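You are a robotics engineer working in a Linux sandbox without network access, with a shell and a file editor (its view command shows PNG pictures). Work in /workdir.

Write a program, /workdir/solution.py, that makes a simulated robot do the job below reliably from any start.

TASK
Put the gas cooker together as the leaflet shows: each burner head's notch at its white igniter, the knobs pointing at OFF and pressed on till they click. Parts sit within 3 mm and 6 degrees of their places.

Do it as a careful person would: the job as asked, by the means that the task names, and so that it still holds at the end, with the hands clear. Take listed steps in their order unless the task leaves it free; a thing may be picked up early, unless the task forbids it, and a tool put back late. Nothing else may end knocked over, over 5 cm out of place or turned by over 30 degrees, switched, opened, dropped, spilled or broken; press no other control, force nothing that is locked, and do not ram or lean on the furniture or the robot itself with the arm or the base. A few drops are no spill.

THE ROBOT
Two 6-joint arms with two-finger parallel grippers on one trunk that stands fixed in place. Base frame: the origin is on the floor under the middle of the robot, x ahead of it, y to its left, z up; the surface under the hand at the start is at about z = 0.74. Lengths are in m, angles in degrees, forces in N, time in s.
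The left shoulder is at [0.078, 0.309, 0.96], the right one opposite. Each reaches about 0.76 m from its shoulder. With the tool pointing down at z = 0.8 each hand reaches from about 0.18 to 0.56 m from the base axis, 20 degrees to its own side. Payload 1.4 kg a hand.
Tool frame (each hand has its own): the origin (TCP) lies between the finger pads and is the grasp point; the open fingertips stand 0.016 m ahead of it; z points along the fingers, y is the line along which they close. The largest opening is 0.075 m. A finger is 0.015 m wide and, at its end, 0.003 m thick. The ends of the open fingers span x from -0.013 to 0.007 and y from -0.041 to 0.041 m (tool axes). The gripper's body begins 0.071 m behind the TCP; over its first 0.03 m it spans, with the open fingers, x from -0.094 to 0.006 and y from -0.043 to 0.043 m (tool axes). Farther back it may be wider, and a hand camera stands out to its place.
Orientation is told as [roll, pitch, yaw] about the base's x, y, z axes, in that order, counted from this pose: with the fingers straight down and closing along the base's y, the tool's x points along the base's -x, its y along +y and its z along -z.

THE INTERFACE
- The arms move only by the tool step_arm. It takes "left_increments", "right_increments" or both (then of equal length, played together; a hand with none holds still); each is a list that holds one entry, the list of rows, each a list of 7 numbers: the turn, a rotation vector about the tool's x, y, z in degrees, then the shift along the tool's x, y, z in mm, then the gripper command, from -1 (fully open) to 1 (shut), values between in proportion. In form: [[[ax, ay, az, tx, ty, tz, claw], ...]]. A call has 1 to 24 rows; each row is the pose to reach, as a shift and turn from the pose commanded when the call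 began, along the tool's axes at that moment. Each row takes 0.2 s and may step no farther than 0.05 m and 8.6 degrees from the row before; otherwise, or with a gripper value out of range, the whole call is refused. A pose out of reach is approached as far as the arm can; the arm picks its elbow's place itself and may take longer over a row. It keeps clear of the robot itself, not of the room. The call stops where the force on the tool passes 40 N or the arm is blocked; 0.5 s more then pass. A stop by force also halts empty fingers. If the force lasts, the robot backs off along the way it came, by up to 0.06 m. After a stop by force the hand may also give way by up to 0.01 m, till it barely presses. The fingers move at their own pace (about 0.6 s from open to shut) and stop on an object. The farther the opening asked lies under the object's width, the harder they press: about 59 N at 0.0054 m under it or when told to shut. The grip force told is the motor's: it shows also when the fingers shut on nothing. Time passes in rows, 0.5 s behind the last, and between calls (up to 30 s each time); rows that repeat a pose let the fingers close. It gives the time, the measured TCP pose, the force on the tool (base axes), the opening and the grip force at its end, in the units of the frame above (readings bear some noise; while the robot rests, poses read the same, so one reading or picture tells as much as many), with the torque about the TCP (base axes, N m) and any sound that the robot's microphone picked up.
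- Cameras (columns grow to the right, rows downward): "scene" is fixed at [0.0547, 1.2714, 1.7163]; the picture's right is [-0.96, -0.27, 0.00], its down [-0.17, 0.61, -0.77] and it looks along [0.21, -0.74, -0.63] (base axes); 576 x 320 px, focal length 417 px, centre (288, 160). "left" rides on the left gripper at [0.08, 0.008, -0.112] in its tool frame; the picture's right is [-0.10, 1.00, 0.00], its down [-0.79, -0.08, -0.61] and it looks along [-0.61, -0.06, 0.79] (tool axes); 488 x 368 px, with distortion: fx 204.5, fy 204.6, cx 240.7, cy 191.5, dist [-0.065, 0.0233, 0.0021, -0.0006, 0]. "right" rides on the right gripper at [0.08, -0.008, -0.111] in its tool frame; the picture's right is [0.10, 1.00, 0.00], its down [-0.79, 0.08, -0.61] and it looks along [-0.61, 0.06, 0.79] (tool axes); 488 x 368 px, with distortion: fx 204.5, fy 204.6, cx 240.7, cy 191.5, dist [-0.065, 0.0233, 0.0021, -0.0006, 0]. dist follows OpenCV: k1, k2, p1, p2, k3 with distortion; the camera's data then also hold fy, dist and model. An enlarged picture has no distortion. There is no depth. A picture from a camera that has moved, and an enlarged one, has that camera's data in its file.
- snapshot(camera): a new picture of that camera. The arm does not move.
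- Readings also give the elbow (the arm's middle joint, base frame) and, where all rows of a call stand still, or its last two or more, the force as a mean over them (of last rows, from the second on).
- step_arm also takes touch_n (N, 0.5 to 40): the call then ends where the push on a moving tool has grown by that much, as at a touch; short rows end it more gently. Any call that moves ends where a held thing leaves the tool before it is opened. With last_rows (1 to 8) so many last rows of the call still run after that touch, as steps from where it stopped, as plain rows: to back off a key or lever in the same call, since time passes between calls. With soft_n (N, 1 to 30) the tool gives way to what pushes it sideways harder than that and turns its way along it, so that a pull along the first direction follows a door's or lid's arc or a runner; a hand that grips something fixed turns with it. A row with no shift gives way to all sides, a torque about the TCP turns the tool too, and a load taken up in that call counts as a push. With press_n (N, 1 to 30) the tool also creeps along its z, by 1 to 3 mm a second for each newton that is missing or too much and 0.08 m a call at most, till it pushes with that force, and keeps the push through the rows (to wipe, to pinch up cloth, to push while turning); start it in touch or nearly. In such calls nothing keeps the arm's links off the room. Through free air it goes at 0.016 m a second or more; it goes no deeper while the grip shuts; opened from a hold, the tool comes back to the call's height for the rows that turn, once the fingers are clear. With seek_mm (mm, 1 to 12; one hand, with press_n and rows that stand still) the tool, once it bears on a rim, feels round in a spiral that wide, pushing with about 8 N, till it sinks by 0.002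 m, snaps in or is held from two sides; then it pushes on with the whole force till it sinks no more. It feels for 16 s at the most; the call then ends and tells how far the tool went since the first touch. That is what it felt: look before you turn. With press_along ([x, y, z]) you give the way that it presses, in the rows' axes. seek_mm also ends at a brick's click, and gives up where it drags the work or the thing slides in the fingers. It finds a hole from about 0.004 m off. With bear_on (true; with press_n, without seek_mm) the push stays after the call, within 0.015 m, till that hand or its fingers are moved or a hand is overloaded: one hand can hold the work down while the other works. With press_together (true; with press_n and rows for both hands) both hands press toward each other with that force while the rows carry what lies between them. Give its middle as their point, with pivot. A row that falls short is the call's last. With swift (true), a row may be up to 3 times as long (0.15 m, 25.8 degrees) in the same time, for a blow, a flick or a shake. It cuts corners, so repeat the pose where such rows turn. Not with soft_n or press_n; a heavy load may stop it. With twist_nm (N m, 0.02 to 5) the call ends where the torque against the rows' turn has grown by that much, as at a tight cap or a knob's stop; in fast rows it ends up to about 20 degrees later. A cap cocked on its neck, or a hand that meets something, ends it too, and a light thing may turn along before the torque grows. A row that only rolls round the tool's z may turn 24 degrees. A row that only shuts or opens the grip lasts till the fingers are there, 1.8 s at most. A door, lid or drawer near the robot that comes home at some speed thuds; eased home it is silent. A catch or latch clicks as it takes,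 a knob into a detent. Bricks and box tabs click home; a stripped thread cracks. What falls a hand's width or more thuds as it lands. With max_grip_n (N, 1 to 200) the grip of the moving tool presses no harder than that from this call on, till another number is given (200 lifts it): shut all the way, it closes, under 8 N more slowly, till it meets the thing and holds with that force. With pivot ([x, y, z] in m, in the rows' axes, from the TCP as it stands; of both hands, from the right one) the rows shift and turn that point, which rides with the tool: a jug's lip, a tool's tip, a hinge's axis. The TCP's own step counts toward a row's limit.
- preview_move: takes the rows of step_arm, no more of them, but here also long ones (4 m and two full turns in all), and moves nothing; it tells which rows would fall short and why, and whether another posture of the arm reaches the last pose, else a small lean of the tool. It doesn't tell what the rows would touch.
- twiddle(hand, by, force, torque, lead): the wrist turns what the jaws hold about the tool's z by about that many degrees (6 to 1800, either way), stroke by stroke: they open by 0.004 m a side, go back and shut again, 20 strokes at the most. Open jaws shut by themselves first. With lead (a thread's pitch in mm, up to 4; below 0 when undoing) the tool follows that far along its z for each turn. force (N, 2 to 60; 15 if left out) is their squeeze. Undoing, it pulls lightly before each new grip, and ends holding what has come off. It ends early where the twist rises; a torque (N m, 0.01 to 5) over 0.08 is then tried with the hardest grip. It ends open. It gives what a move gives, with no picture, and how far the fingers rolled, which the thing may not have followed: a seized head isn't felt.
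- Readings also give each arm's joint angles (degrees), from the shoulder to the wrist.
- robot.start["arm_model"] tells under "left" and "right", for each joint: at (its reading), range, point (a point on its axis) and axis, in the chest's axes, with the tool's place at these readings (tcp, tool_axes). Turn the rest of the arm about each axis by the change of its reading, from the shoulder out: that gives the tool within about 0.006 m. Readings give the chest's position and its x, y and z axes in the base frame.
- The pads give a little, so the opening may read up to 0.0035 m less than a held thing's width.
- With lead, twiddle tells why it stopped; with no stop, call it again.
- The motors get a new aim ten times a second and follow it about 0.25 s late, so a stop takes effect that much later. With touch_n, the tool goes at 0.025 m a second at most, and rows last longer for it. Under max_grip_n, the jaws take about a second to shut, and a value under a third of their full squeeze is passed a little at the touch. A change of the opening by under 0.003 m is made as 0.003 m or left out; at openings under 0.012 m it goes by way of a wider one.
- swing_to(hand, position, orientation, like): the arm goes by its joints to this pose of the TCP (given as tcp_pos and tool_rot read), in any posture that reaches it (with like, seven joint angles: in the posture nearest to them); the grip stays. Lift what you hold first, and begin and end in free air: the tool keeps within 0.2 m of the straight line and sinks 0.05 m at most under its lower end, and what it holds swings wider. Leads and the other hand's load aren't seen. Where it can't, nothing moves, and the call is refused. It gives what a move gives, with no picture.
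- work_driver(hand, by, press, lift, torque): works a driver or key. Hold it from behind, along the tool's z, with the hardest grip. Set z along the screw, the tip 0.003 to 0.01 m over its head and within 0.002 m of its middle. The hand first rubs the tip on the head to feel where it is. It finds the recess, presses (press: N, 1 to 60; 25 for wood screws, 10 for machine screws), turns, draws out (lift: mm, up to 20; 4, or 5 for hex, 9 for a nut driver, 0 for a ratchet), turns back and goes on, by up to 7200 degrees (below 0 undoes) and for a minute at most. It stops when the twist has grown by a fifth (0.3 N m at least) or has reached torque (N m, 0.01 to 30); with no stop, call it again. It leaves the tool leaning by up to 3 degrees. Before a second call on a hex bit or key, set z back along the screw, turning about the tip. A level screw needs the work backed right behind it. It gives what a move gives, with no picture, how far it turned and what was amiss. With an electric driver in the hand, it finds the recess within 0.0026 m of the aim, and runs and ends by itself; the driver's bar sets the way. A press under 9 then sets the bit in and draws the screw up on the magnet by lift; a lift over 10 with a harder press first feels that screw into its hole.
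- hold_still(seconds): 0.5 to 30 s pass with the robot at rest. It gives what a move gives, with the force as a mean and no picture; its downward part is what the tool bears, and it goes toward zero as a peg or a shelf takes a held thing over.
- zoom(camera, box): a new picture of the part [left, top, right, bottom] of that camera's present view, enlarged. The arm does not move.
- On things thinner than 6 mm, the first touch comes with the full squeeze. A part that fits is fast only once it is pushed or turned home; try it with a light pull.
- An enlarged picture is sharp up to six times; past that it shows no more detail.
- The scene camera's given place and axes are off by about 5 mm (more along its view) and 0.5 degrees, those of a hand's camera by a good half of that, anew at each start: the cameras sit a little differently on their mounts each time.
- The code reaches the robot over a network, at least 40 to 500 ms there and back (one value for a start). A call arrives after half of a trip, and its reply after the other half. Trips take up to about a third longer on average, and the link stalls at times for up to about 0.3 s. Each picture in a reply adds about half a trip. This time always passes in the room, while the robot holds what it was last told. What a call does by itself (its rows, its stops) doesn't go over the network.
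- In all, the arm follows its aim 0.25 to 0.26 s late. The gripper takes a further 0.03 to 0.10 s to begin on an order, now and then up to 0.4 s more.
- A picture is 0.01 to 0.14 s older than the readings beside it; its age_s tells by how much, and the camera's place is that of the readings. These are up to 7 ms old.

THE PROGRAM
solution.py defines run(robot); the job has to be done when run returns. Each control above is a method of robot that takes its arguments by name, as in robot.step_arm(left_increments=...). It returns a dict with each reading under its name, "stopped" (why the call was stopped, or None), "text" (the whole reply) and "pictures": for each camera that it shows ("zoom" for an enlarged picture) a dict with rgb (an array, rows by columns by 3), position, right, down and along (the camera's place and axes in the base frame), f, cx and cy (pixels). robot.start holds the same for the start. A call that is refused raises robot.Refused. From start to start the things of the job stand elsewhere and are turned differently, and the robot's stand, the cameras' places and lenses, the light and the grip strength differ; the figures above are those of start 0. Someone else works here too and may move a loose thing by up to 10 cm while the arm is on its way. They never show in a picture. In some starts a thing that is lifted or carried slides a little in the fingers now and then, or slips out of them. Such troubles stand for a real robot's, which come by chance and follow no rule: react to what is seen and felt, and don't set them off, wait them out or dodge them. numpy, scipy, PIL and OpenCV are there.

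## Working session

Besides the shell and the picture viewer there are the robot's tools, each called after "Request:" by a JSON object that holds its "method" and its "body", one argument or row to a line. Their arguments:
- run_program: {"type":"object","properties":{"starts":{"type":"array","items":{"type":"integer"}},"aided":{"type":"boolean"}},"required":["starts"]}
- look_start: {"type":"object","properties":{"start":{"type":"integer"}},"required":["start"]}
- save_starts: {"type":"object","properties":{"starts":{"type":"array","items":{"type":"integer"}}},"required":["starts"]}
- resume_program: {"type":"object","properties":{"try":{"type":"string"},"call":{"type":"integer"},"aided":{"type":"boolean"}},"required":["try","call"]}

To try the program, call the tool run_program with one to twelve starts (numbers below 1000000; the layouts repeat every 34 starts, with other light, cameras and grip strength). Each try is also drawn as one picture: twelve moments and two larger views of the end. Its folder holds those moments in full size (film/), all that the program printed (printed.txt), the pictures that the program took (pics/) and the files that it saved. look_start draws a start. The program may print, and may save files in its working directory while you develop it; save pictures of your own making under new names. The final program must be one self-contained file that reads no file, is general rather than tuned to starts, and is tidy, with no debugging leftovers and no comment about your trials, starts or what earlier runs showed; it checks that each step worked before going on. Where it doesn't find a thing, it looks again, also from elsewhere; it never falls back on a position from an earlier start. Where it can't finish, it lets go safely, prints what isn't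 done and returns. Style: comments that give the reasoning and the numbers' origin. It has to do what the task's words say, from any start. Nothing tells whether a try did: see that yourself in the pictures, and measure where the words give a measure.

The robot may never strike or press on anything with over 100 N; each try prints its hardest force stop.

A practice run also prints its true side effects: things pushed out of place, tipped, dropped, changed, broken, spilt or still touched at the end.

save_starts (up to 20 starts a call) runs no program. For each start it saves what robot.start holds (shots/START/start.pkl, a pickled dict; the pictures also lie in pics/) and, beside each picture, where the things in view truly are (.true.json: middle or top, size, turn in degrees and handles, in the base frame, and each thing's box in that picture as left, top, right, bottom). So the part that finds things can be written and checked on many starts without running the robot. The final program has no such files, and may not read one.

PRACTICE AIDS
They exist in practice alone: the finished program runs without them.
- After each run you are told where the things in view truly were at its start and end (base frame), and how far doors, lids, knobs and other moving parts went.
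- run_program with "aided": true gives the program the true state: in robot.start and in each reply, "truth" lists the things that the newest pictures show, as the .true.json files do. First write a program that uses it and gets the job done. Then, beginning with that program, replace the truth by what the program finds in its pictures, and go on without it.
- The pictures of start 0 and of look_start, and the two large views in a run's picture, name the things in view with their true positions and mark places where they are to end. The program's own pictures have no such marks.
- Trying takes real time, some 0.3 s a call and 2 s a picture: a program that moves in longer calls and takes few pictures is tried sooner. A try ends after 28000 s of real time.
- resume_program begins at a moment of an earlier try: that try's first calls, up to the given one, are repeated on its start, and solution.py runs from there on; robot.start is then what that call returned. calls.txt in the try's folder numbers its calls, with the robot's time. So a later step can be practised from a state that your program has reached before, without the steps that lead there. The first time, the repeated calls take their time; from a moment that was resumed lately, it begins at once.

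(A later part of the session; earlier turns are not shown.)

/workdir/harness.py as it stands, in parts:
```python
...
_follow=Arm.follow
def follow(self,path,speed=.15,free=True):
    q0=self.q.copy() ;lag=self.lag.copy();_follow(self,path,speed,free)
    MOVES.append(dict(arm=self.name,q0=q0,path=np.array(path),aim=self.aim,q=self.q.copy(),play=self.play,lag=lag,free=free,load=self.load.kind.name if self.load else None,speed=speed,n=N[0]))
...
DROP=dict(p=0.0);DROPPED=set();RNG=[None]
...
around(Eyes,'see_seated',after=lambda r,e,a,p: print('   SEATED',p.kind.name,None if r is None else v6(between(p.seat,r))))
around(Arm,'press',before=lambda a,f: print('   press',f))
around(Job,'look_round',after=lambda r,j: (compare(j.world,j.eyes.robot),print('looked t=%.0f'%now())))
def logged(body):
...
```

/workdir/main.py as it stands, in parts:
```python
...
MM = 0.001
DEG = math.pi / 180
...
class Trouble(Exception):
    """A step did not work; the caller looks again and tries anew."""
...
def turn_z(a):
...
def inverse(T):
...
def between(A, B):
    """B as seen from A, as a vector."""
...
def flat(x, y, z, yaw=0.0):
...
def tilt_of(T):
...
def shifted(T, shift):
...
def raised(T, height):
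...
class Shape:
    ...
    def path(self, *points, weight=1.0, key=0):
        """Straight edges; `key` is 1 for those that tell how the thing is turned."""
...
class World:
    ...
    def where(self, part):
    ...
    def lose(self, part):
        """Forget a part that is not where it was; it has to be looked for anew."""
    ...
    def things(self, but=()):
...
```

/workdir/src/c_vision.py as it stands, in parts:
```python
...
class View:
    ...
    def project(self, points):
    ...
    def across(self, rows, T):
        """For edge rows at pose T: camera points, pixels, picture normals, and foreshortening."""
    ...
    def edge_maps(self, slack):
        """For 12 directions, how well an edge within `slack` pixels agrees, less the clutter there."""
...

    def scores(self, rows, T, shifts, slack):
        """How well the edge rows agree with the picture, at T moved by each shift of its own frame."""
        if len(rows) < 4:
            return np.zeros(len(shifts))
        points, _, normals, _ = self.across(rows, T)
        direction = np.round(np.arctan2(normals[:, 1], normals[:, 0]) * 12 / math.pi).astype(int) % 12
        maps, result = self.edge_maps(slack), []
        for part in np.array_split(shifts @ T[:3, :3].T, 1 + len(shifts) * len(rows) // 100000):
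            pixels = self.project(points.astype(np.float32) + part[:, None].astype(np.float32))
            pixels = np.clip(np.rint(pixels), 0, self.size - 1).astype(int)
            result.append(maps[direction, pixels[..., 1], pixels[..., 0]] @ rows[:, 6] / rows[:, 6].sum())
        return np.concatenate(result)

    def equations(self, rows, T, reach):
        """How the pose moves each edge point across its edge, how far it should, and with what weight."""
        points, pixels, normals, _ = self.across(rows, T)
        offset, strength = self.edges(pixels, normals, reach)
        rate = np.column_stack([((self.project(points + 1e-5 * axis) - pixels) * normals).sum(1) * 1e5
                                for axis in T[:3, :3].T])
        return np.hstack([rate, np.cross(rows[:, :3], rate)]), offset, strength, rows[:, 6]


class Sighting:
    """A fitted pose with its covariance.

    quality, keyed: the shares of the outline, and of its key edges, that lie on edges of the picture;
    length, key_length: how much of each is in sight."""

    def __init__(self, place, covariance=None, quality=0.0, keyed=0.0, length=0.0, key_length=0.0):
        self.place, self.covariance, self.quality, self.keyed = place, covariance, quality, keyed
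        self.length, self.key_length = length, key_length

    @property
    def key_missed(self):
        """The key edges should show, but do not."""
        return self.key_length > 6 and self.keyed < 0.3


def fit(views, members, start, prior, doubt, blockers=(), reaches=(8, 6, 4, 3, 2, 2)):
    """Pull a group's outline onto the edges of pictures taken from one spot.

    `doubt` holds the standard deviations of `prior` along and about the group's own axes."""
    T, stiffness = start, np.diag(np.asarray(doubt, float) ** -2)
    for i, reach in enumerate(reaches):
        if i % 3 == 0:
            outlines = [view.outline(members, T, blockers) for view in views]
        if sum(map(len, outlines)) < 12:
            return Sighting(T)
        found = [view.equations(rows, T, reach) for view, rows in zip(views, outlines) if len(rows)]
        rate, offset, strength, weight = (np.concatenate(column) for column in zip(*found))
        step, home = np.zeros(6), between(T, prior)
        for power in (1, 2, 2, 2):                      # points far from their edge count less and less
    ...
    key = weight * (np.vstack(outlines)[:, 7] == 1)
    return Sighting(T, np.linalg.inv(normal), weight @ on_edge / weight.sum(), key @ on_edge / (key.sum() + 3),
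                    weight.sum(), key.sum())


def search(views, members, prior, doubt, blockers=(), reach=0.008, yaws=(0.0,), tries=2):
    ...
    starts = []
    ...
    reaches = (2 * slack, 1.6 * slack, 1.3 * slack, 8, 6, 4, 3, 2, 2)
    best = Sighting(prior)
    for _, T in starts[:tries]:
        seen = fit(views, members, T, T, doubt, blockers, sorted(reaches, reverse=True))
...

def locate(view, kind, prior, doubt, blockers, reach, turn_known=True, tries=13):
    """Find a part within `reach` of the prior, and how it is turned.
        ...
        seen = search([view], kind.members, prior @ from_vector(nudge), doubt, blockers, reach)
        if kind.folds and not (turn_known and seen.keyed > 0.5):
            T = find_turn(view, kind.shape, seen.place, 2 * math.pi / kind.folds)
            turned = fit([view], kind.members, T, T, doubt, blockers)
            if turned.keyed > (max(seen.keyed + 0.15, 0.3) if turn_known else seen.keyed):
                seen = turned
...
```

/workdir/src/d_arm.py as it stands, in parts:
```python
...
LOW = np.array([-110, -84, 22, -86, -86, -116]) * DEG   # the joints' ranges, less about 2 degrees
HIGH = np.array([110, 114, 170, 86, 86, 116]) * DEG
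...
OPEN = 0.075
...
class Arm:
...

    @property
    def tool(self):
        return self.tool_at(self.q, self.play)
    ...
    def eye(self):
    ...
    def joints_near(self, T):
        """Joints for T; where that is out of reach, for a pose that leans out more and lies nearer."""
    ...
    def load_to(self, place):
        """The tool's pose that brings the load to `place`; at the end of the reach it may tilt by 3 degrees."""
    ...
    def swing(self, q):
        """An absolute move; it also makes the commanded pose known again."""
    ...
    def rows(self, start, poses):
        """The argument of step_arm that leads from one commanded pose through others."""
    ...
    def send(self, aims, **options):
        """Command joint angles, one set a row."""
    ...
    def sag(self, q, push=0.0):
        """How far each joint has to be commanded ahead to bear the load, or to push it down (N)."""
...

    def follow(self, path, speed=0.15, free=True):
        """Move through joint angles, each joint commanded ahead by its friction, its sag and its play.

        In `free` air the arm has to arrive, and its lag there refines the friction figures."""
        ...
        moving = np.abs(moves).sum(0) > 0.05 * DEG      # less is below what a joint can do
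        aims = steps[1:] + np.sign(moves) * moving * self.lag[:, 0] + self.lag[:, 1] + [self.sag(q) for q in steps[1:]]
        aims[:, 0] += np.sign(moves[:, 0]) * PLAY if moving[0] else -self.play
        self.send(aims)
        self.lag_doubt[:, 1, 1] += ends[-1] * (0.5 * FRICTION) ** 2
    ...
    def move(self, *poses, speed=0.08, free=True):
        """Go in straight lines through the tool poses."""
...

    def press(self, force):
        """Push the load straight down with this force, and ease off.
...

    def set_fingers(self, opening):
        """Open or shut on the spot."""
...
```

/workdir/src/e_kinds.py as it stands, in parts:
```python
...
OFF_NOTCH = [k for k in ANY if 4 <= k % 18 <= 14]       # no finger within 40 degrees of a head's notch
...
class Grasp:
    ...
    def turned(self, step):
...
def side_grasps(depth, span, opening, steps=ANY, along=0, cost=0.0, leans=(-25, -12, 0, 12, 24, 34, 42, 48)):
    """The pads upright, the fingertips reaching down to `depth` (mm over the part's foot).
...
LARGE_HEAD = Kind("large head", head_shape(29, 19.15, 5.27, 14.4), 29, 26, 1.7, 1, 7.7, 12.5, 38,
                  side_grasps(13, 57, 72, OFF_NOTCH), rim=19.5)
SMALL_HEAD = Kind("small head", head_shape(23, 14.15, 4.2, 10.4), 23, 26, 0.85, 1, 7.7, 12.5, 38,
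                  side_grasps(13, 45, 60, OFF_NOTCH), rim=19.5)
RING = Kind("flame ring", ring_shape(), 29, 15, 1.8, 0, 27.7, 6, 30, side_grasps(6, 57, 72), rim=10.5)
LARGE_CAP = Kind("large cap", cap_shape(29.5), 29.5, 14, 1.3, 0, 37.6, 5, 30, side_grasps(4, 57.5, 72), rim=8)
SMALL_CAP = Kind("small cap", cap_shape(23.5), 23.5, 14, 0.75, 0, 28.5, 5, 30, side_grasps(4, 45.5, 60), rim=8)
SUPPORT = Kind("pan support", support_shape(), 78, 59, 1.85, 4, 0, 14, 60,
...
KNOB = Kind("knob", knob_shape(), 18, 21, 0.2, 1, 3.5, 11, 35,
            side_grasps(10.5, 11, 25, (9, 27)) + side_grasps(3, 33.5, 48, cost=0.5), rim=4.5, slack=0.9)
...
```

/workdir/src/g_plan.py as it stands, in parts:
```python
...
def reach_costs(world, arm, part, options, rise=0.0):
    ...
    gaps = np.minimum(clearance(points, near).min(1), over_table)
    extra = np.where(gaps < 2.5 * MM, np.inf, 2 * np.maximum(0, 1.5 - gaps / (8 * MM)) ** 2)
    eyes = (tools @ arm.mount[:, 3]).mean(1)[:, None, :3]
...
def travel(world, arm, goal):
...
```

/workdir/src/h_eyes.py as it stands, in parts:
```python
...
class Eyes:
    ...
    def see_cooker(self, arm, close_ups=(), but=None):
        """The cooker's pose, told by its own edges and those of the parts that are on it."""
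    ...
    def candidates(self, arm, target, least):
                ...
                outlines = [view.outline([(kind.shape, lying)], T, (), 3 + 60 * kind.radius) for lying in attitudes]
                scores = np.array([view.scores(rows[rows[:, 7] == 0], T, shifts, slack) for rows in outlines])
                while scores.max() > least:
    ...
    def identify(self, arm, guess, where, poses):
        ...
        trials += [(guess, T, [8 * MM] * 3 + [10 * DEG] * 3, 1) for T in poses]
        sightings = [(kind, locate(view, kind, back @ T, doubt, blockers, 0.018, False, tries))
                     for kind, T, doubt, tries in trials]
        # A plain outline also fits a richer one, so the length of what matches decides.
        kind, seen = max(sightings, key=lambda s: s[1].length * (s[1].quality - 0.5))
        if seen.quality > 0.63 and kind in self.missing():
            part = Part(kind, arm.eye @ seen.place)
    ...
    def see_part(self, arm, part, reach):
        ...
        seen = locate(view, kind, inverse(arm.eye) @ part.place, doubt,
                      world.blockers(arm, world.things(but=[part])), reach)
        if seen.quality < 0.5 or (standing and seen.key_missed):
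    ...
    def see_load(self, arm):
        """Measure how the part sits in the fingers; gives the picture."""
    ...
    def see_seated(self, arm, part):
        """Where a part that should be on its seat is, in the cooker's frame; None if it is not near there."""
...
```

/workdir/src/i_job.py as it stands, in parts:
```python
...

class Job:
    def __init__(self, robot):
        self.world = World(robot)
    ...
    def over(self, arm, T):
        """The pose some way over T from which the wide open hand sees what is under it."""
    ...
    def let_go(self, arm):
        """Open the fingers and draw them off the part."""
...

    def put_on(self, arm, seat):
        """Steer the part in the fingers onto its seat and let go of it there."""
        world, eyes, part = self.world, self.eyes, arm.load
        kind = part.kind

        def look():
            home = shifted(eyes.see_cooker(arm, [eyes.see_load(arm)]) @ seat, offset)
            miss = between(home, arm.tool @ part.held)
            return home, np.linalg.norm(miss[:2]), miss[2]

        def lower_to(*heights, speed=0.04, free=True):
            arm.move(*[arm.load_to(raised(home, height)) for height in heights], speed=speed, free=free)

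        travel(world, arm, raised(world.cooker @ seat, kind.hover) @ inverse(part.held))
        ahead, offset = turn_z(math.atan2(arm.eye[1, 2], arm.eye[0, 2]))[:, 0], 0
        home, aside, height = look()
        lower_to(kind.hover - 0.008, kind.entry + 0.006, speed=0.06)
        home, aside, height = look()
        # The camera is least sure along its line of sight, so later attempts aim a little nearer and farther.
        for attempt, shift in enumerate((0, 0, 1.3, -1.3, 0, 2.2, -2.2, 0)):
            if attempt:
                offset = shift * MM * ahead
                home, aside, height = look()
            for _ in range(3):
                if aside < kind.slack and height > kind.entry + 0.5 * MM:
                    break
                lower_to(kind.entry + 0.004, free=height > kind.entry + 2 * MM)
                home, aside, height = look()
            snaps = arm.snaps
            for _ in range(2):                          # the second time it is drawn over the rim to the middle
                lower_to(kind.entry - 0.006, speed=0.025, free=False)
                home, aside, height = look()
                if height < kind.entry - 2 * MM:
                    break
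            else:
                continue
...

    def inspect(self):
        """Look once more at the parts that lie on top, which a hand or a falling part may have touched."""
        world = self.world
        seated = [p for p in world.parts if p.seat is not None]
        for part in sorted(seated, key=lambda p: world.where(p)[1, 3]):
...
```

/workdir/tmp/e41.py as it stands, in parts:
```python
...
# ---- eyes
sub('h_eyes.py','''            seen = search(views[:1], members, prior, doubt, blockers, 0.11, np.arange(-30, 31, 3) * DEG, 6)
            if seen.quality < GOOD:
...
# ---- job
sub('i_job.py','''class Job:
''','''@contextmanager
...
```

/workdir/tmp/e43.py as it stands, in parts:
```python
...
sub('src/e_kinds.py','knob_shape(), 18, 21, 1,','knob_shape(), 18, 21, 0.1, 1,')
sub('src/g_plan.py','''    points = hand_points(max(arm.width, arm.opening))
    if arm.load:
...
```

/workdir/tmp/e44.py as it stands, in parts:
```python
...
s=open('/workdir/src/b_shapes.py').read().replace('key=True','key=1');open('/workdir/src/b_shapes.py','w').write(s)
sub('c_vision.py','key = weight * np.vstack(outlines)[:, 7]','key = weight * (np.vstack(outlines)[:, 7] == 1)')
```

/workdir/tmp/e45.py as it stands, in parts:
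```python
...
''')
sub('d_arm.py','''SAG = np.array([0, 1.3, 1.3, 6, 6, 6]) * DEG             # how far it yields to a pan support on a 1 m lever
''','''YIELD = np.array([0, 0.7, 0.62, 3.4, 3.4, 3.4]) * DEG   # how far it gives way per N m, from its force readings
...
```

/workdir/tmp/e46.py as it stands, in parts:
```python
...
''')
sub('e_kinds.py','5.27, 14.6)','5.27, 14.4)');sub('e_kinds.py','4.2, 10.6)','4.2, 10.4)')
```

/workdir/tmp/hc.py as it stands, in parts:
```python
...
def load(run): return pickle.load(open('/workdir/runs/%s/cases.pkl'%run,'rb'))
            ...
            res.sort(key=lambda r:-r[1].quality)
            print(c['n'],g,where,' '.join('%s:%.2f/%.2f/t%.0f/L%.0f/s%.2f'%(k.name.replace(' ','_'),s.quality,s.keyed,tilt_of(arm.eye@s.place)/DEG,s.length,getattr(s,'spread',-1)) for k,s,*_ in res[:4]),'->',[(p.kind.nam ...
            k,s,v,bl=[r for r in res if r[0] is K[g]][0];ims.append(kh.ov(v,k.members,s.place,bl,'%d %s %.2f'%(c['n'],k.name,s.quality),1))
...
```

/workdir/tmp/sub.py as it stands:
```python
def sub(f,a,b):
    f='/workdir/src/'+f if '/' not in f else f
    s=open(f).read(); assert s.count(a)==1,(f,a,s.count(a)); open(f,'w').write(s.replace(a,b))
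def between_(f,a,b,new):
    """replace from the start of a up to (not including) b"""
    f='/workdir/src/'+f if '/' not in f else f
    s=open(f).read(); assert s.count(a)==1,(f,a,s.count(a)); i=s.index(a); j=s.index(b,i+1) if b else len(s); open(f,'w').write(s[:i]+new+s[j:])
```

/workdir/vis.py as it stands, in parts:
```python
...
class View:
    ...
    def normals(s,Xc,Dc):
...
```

```bash
cd /workdir && cp -r src tmp/src_v23 && cat > tmp/e47.py <<'EOF'
from sub import *
# ---- vision
sub('c_vision.py','''        """How the pose moves each edge point across its edge, how far it should, and with what weight."""''',
'''        """How the pose moves each edge point across its edge, how far it should, with what weight, and which way."""''')
sub('c_vision.py','offset, strength, rows[:, 6]\n','offset, strength, rows[:, 6], normals\n')
between_('c_vision.py','    quality, keyed: the shares','    @property\n    def key_missed','''    quality, keyed: the shares of the outline, and of its key edges, that lie on edges of the picture;
    length, key_length: how much of each is in sight;
    weakest: the least share among edges of one direction, which is near 0 where just a line was matched."""

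    def __init__(self, place, covariance=None, quality=0.0, keyed=0.0, length=0.0, key_length=0.0, weakest=0.0):
        self.place, self.covariance, self.quality, self.keyed = place, covariance, quality, keyed
        self.length, self.key_length, self.weakest = length, key_length, weakest

''')
sub('c_vision.py','rate, offset, strength, weight = (np','rate, offset, strength, weight, normals = (np')
sub('c_vision.py','''    return Sighting(T, np.linalg.inv(normal), weight @ on_edge / weight.sum(), key @ on_edge / (key.sum() + 3),
                    weight.sum(), key.sum())''','''    facing = weight * np.cos(np.arctan2(*normals.T) - np.arange(0, 180, 30)[:, None] * DEG) ** 8
    return Sighting(T, np.linalg.inv(normal), weight @ on_edge / weight.sum(), key @ on_edge / (key.sum() + 3),
                    weight.sum(), key.sum(), (facing @ on_edge / (facing.sum(1) + 3)).min())''')
between_('c_vision.py','def locate(','    best = Sighting(prior)\n    nudges','''def locate(view, kind, prior, doubt, blockers, reach, trust=1.0, tries=13):
    """Find a part within `reach` of the prior; a poor match is tried anew from other heights and tilts.

    Quite another turn than the prior's is taken only if its key edges agree better by `trust` (0 to 1)."""
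''')
sub('c_vision.py','if kind.folds and not (turn_known and seen.keyed > 0.5):','if kind.folds and seen.keyed + 3 * trust < 1:')
sub('c_vision.py','if turned.keyed > (max(seen.keyed + 0.15, 0.3) if turn_known else seen.keyed):','if turned.keyed > max(seen.keyed, trust) + trust:')
sub('h_eyes.py','blockers, 0.018, False, tries))','blockers, 0.018, 0, tries))')
sub('h_eyes.py','''world.things(but=[part])), reach)''','''world.things(but=[part])), reach, 0.15)''')
sub('h_eyes.py','''key=lambda s: s[1].length * (s[1].quality - 0.5))
        if seen.quality > 0.63 and kind''','''key=lambda s: s[1].length * (s[1].quality - 0.5) * (s[1].weakest > 0.25))
        if seen.quality > 0.63 and seen.weakest > 0.25 and kind''')
# ---- arm
sub('d_arm.py','''    def follow(self, path, speed=0.15, free=True):
        """Move through joint angles, each joint commanded ahead by its friction, its sag and its play.
''','''    def follow(self, path, speed=0.15, free=True, push=0.0):
        """Move through joint angles, each joint commanded ahead by its friction, its sag and its play.
''')
sub('d_arm.py','''        aims = steps[1:] + np.sign(moves) * moving * self.lag[:, 0] + self.lag[:, 1] + [self.sag(q) for q in steps[1:]]
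''','''        aims = steps[1:] + np.sign(moves) * moving * self.lag[:, 0] + self.lag[:, 1]
        aims += [self.sag(q, push) for q in steps[1:]]
''')
between_('d_arm.py','    def press(self','    def set_fingers','''    def rub(self, middle, radius):
        """Slide the load round a tool pose and back to it, pressed just hard enough to drop into a hole."""
        angles = np.linspace(0, 4 * math.pi, 25)
        shifts = [turn_z(a) @ (radius * math.sin(a / 4) ** 0.5, 0, 0) for a in angles[:-1]] + [0]
        self.follow([self.joints_near(shifted(middle, shift)) for shift in shifts], 0.01, False, push=1.2)

    def press(self, force, goal):
        """Push the load straight down with this force, follow it to a tool pose, and ease off there.

        Each joint is commanded ahead by just what it will yield, so the hand neither leans nor slides."""
        end = self.joints_near(goal)
        postures = np.vstack([[self.q] * 4, np.linspace(self.q, end, 4), [end] * 7])
        shares = np.r_[1:7, 6, 6, 6:-1:-1] / 6
        try:
            self.send([np.clip(q + self.sag(q, force * share), LOW, HIGH) for q, share in zip(postures, shares)])
        except Trouble:                                 # the robot may take so long a lead for a blocked arm
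            self.swing(end)

''')
# ---- job
between_('i_job.py','    def put_on(','    def inspect(','''    def put_on(self, arm, seat):
        """Steer the part in the fingers onto its seat and let go of it there."""
        world, part = self.world, arm.load
        travel(world, arm, raised(world.cooker @ seat, part.kind.hover) @ inverse(part.held))
        fitting = Fitting(self.eyes, arm, seat)
        fitting.lower_to(part.kind.hover - 0.008, part.kind.entry + 0.006, speed=0.06, free=True)
        # The camera is least sure along its line of sight, so later attempts aim a little nearer and farther.
        if not any(fitting.attempt(shift * MM) for shift in (0, 0, 1.3, -1.3, 0, 2.2, -2.2)):
            raise Trouble(f"the {part.kind.name} does not go on")
        part.home = part.seat = seat
        self.let_go(arm)
        arm.follow([arm.joints_near(self.over(arm, raised(arm.tool, -0.015)))])
        arm.set_fingers(OPEN)

    def check(self, arm, part, last_look=True):
        """Whether the part is home; if it is not at the last look, it counts as loose again."""
        world, seat = self.world, part.seat
        found = self.eyes.see_seated(arm, part)
        if found is not None:
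            miss = between(part.home, found)
            # The task allows 3 mm and 6 degrees; the rest is left for the measurement's error.  Beyond
            # that, a round part that lies level is in its recess, which leaves it less than 2 mm of play.
            if np.linalg.norm(miss[:3]) < 3.2 * MM and tilt_of(found) < 2.5 * DEG and abs(miss[5]) < 4.2 * DEG:
                part.seat = part.home @ flat(*miss[:2] * 0.7, 0, miss[5])
                return True
        if part.kind is KNOB and arm.latched:           # it holds too fast to be turned or drawn off
            print("A knob has clicked on, but it is not seen to point at OFF.")
            return True
        if last_look:
            part.place, part.seat = world.cooker @ (seat if found is None else found), None
            if found is None:
                world.lose(part)
        return False

''')
sub('i_job.py','''class Job:
''','''class Fitting:
    """Steers the part in the fingers onto its seat, with a look after each move."""

    def __init__(self, eyes, arm, seat):
        self.eyes, self.arm, self.seat, self.kind = eyes, arm, seat, arm.load.kind
        self.shift = 0.0                                # of the aim, along the line of sight
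        self.look()

    def look(self):
        """Measure the seat's pose, and how far the part is beside it, over it and turned from it."""
        eyes, arm = self.eyes, self.arm
        ahead = turn_z(math.atan2(arm.eye[1, 2], arm.eye[0, 2]))[:, 0]
        self.home = shifted(eyes.see_cooker(arm, [eyes.see_load(arm)]) @ self.seat, self.shift * ahead)
        miss = between(self.home, arm.tool @ arm.load.held)
        self.aside, self.height, self.twist = np.linalg.norm(miss[:2]), miss[2], abs(miss[5]) * bool(self.kind.folds)

    def goal(self, height):
        return self.arm.load_to(raised(self.home, height))

    def lower_to(self, *heights, speed=0.025, free=False):
        self.arm.move(*map(self.goal, heights), speed=speed, free=free)
        self.look()

    def attempt(self, shift):
        """Line the part up just over its seat, bring it in and push it home; False if it stays on the rim."""
        arm, kind, entry = self.arm, self.kind, self.kind.entry
        if shift != self.shift:
            self.shift = shift
            self.look()
        for _ in range(3):
            if self.aside < kind.slack and self.height > entry + 0.5 * MM:
                break
            self.lower_to(entry + 0.004, speed=0.04, free=self.height > entry + 2 * MM)
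        self.lower_to(entry - 0.005)
        if self.height > entry - 2 * MM:
            arm.rub(self.goal(min(self.height, entry)), 2.8 * MM)
            self.look()
        for _ in range(2):
            if arm.latched or self.height > entry - MM or (self.height < 2.5 * MM and self.twist < 1.5 * DEG):
                break
            arm.press(4 if kind.rim else 1.5, self.goal(-2 * MM))   # a wide part would tip in the fingers
            self.look()
        down = self.height < min(4 * MM, entry - 2 * MM)
        if kind is not KNOB:
            return down
        for force in (16, 24, 30, 34):                  # such fits take 5 to 25 N, and the joints keep back some
            if down and self.twist < 3 * DEG and not arm.latched:
                arm.press(force, self.goal(0))
                if not arm.latched:
                    self.look()
        return arm.latched


class Job:
''')
sub('i_job.py','seated = [p for p in world.parts if p.seat is not None]','seated = [p for p in world.parts if p.seat is not None and p.kind is not KNOB]')
# ---- kinds, plan
sub('e_kinds.py','side_grasps(13, 57, 72, OFF_NOTCH)','side_grasps(13, 57, 70, OFF_NOTCH)')
sub('e_kinds.py','side_grasps(13, 45, 60, OFF_NOTCH)','side_grasps(13, 45, 58, OFF_NOTCH)')
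sub('e_kinds.py','side_grasps(6, 57, 72)','side_grasps(7.5, 57, 70)')
sub('e_kinds.py','side_grasps(4, 57.5, 72)','side_grasps(5, 57.5, 70)')
sub('e_kinds.py','side_grasps(4, 45.5, 60)','side_grasps(5, 45.5, 58)')
sub('g_plan.py','extra = np.where(gaps < 2.5 * MM, np.inf, 2 * np.maximum(0, 1.5 - gaps / (8 * MM)) ** 2)',
 'extra = np.where(gaps < 0, np.inf, 2 * np.maximum(0, 1.5 - gaps / (8 * MM)) ** 2 + 5 * (gaps < 2.5 * MM))')
EOF
export PYTHONPATH=$PYTHONPATH:tmp; python tmp/e47.py && ./build.sh && sed -i "s/getattr(s,'spread',-1)/s.weakest/" tmp/hc.py && for r in 023_start29 023_start11 023_start5 023_start7 023_start30; do echo $r; python tmp/hc.py $r id | cut -c1-250 | head -14; done
```

```text
023_start29
255 large head [ 0.47 -0.04  0.74] large_head:0.73/0.39/t180/L433/s0.65 large_head:0.73/0.40/t180/L433/s0.65 large_head:0.73/0.39/t180/L433/s0.65 large_cap:0.68/0.00/t0/L187/s0.56 -> [('large head', [0.472, -0.04, 0.765], 180)]
276 large head [ 0.43 -0.03  0.74] large_head:0.78/0.85/t116/L140/s0.00 large_head:0.74/0.86/t64/L221/s0.04 large_head:0.25/0.71/t118/L214/s0.12 large_head:0.21/0.29/t23/L333/s0.07 -> []
307 large head [ 0.47 -0.04  0.74] large_head:0.72/0.41/t179/L430/s0.64 large_head:0.72/0.41/t179/L430/s0.64 large_head:0.71/0.86/t67/L191/s0.00 large_cap:0.68/0.00/t0/L187/s0.55 -> [('large head', [0.471, -0.039, 0.765], 179)]
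338 large head [ 0.47 -0.04  0.74] large_head:0.73/0.49/t179/L423/s0.65 flame_ring:0.48/0.00/t0/L261/s0.39 large_cap:0.48/0.00/t0/L186/s0.26 large_head:0.37/0.65/t153/L422/s0.32 -> [('large head', [0.472, -0.039, 0.766], 179)]
359 large head [ 0.56 -0.02  0.74] large_head:0.82/0.86/t114/L127/s0.12 large_head:0.71/0.86/t66/L188/s0.09 large_head:0.54/0.57/t45/L234/s0.05 large_head:0.19/0.35/t42/L152/s0.08 -> []
023_start11
386 knob [0.47 0.23 0.74] knob:0.59/0.83/t122/L122/s0.00 knob:0.40/0.00/t63/L93/s0.00 knob:0.38/0.79/t66/L135/s0.00 knob:0.27/0.00/t51/L55/s0.00 -> []
400 knob [0.48 0.21 0.74] knob:0.51/0.73/t122/L122/s0.00 knob:0.48/0.87/t63/L138/s0.00 knob:0.46/0.00/t58/L53/s0.00 knob:0.39/0.00/t62/L100/s0.00 -> []
414 knob [0.47 0.28 0.74] knob:0.50/0.69/t121/L119/s0.00 knob:0.46/0.00/t58/L57/s0.00 knob:0.38/0.79/t66/L135/s0.00 knob:0.26/0.34/t90/L106/s0.00 -> []
428 knob [0.46 0.33 0.74] knob:0.54/0.92/t122/L125/s0.12 knob:0.49/0.83/t120/L116/s0.00 knob:0.38/0.00/t64/L110/s0.00 knob:0.36/0.00/t48/L61/s0.25 -> []
442 knob [0.48 0.19 0.74] knob:0.53/0.88/t119/L119/s0.00 knob:0.39/0.81/t62/L113/s0.00 knob:0.36/0.00/t48/L58/s0.00 knob:0.30/0.05/t132/L118/s0.00 -> []
456 knob [0.46 0.3  0.74] knob:0.64/0.83/t122/L117/s0.00 knob:0.46/0.88/t63/L152/s0.00 knob:0.43/0.00/t58/L57/s0.00 knob:0.31/0.46/t93/L108/s0.00 -> []
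470 knob [0.38 0.35 0.74] knob:0.94/0.93/t0/L208/s0.84 knob:0.94/0.93/t0/L208/s0.84 knob:0.64/0.00/t168/L137/s0.39 knob:0.59/0.46/t159/L140/s0.34 -> [('knob', [0.38, 0.349, 0.74], 0)]
640 knob [0.47 0.25 0.74] knob:0.54/0.82/t121/L120/s0.00 knob:0.47/0.87/t63/L145/s0.00 knob:0.46/0.00/t58/L55/s0.00 knob:0.40/0.00/t65/L85/s0.00 -> []
023_start5
405 knob [0.65 0.27 0.81] knob:0.47/0.80/t138/L173/s0.12 knob:0.47/0.60/t48/L146/s0.12 knob:0.38/0.62/t45/L131/s0.00 knob:0.34/0.64/t114/L134/s0.08 -> []
418 knob [0.72 0.29 0.74] knob:0.53/0.00/t135/L79/s0.00 large_cap:0.34/0.00/t0/L23/s0.00 small_cap:0.32/0.00/t0/L21/s0.00 knob:0.32/0.74/t45/L134/s0.00 -> []
431 knob [0.63 0.26 0.83] knob:0.47/0.80/t136/L165/s0.00 knob:0.36/0.54/t120/L154/s0.05 knob:0.34/0.57/t45/L117/s0.12 knob:0.32/0.58/t47/L160/s0.16 -> []
444 knob [0.64 0.25 0.81] knob:0.45/0.89/t134/L149/s0.00 knob:0.38/0.55/t43/L132/s0.00 knob:0.34/0.06/t0/L76/s0.00 knob:0.29/0.26/t46/L145/s0.06 -> []
457 knob [0.71 0.27 0.74] knob:0.80/0.84/t54/L67/s0.00 knob:0.74/0.00/t133/L71/s0.00 small_cap:0.38/0.00/t0/L18/s0.00 knob:0.35/0.48/t65/L62/s0.08 -> []
023_start7
101 tray [0.36 0.71 0.74] tray:0.98/0.00/t0/L572/s0.95 tray:0.98/0.00/t0/L571/s0.95 tray:0.98/0.00/t0/L572/s0.95 tray:0.96/0.00/t0/L580/s0.94 -> [('tray', [0.354, 0.707, 0.74], 0)]
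134 tray [0.34 0.64 0.74] tray:0.97/0.00/t0/L557/s0.95 tray:0.97/0.00/t0/L557/s0.95 tray:0.97/0.00/t0/L557/s0.95 tray:0.97/0.00/t0/L557/s0.95 -> [('tray', [0.336, 0.643, 0.74], 0)]
367 pan support [0.67 0.6  0.74] pan_support:0.78/0.71/t1/L767/s0.70 pan_support:0.54/0.42/t1/L762/s0.37 pan_support:0.43/0.39/t2/L789/s0.23 pan_support:0.34/0.36/t7/L781/s0.25 -> [('pan support', [0.649, 0.589, 0.74], 0)]
023_start30
303 pan support [0.67 0.51 0.74] pan_support:0.75/0.73/t1/L721/s0.70 pan_support:0.75/0.73/t1/L721/s0.70 pan_support:0.38/0.09/t41/L526/s0.08 tray:0.28/0.00/t0/L491/s0.22 -> [('pan support', [0.67, 0.512, 0.74], 0)]
```

```bash
cd /workdir && cat > tmp/e48.py <<'EOF'
from sub import *
between_('c_vision.py','    def scores(','    def equations(','''    def scores(self, rows, T, shifts, slack, all_round=False):
        """How well the edge rows agree with the picture, at T moved by each shift of its own frame.

        `all_round` gives the worst of four directions' scores, so that a lone straight edge counts for nothing."""
        if len(rows) < 4:
            return np.zeros(len(shifts))
        points, _, normals, _ = self.across(rows, T)
        angle = np.arctan2(normals[:, 1], normals[:, 0])
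        direction = np.round(angle * 12 / math.pi).astype(int) % 12
        weights = rows[:, 6:7] * (np.cos(angle[:, None] - np.arange(4) * 45 * DEG) ** 4 if all_round else 1)
        maps, result = self.edge_maps(slack), []
        for part in np.array_split(shifts @ T[:3, :3].T, 1 + len(shifts) * len(rows) // 100000):
            pixels = self.project(points.astype(np.float32) + part[:, None].astype(np.float32))
            pixels = np.clip(np.rint(pixels), 0, self.size - 1).astype(int)
            result.append((maps[direction, pixels[..., 1], pixels[..., 0]] @ weights / weights.sum(0)).min(1))
        return np.concatenate(result)

''')
sub('h_eyes.py','view.scores(rows[rows[:, 7] == 0], T, shifts, slack) for rows','view.scores(rows[rows[:, 7] < 1], T, shifts, slack, fallen) for rows')
EOF
export PYTHONPATH=$PYTHONPATH:tmp; python tmp/e48.py && ./build.sh && for r in 023_start29 023_start11 023_start5 023_start7 023_start30; do echo $r; python tmp/hc.py $r cand | cut -c1-250 | head -14; done
```

```text
023_start29
254 large_head:0.45@0.47,-0.04,0.74/t180 large_head:0.15@0.44,-0.04,0.74/t112 large_head:0.14@0.41,-0.03,0.74/t112 3 6s
306 large_head:0.47@0.47,-0.04,0.74/t180 1 7s
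337 large_head:0.48@0.47,-0.04,0.74/t180 large_head:0.17@0.44,-0.04,0.74/t112 large_head:0.15@0.51,-0.05,0.74/t112 3 7s
023_start11
385 knob:0.45@0.38,0.35,0.74/t158 knob:0.27@0.46,0.43,0.74/t68 knob:0.21@0.46,0.33,0.74/t68 knob:0.18@0.47,0.35,0.74/t90 knob:0.17@0.47,0.47,0.74/t68 9 3s
639 knob:0.45@0.38,0.35,0.74/t158 knob:0.26@0.47,0.43,0.74/t68 knob:0.24@0.46,0.33,0.74/t68 knob:0.18@0.47,0.35,0.74/t90 knob:0.17@0.40,0.26,0.74/t112 8 3s
023_start5
404 knob:0.30@0.63,0.12,0.83/t45 knob:0.29@0.76,0.07,0.74/t135 knob:0.29@0.67,0.16,0.74/t158 knob:0.29@0.79,0.28,0.74/t90 knob:0.28@0.62,0.17,0.81/t158 63 6s
023_start7
100 tray:0.53@0.35,0.71,0.74/t0 tray:0.15@0.41,0.66,0.74/t50 2 11s
133 tray:0.65@0.34,0.64,0.74/t0 1 11s
366 pan_support:0.36@0.67,0.60,0.74/t0 pan_support:0.18@0.63,0.66,0.74/t50 pan_support:0.16@0.63,0.53,0.74/t50 pan_support:0.14@0.71,0.52,0.74/t40 4 9s
023_start30
302 pan_support:0.44@0.67,0.51,0.74/t0 pan_support:0.20@0.71,0.58,0.74/t40 pan_support:0.19@0.70,0.43,0.74/t40 pan_support:0.17@0.70,0.66,0.74/t40 4 9s
```

```bash
cd /workdir && python -m pyflakes main.py 2>&1 | head; ls shots | tr '\n' ' '; cat > dev_solution.py <<'EOF'
import sys,os,glob,pickle; sys.path.insert(0,'/workdir')
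import harness
DROPS={1,2,3,9,16,24}
def body(robot):
    n=None
    for f in glob.glob('/workdir/shots/*/start.pkl'):
        s=pickle.load(open(f,'rb'))
        if max(abs(a-b) for a,b in zip(s['left_tcp_pos']+s['right_tcp_pos'],list(robot.start['left_tcp_pos'])+list(robot.start['right_tcp_pos'])))<.0006: n=int(f.split('/')[-2])
    print('cwd',os.getcwd(),'start',n)
    if n in DROPS: harness.DROP['p']=.5
    harness.main.run(robot)
run=harness.logged(body)
EOF
cp dev_solution.py solution.py; python - <<'EOF'
import pickle,glob
for f in sorted(glob.glob('/workdir/shots/*/start.pkl'))[:4]:
    s=pickle.load(open(f,'rb'));print(f,s['left_tcp_pos'],s['right_tcp_pos'])
EOF
sed -i "s/around(Arm,'press',before=lambda a,f: print('   press',f))/around(Arm,'press',before=lambda a,f,g: print('   press',f))\naround(Arm,'rub',before=lambda *a: print('   rub'))/; s/def follow(self,path,speed=.15,free=True):/def follow(self,path,speed=.15,free=True,push=0.0):/; s/_follow(self,path,speed,free)$/_follow(self,path,speed,free,push)/" harness.py; grep -n "push\|'rub'" harness.py; python -c "import harness"
```

```text
python3.13: No module named pyflakes
0 1 10 11 12 13 14 15 16 17 18 19 2 20 21 22 23 24 25 26 27 28 29 3 30 31 32 33 4 5 6 7 8 9 /workdir/shots/0/start.pkl [0.2839, 0.4327, 0.9851] [0.2969, -0.1508, 0.9884]
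/workdir/shots/1/start.pkl [0.2962, 0.1578, 0.9878] [0.317, -0.1086, 0.9884]
/workdir/shots/10/start.pkl [0.2883, 0.4194, 0.9854] [0.2931, -0.1601, 1.012]
/workdir/shots/11/start.pkl [0.3147, 0.111, 0.9896] [0.3156, -0.106, 0.9893]
58:def follow(self,path,speed=.15,free=True,push=0.0):
59:    q0=self.q.copy() ;lag=self.lag.copy();_follow(self,path,speed,free,push)
164:around(Arm,'rub',before=lambda *a: print('   rub'))
```

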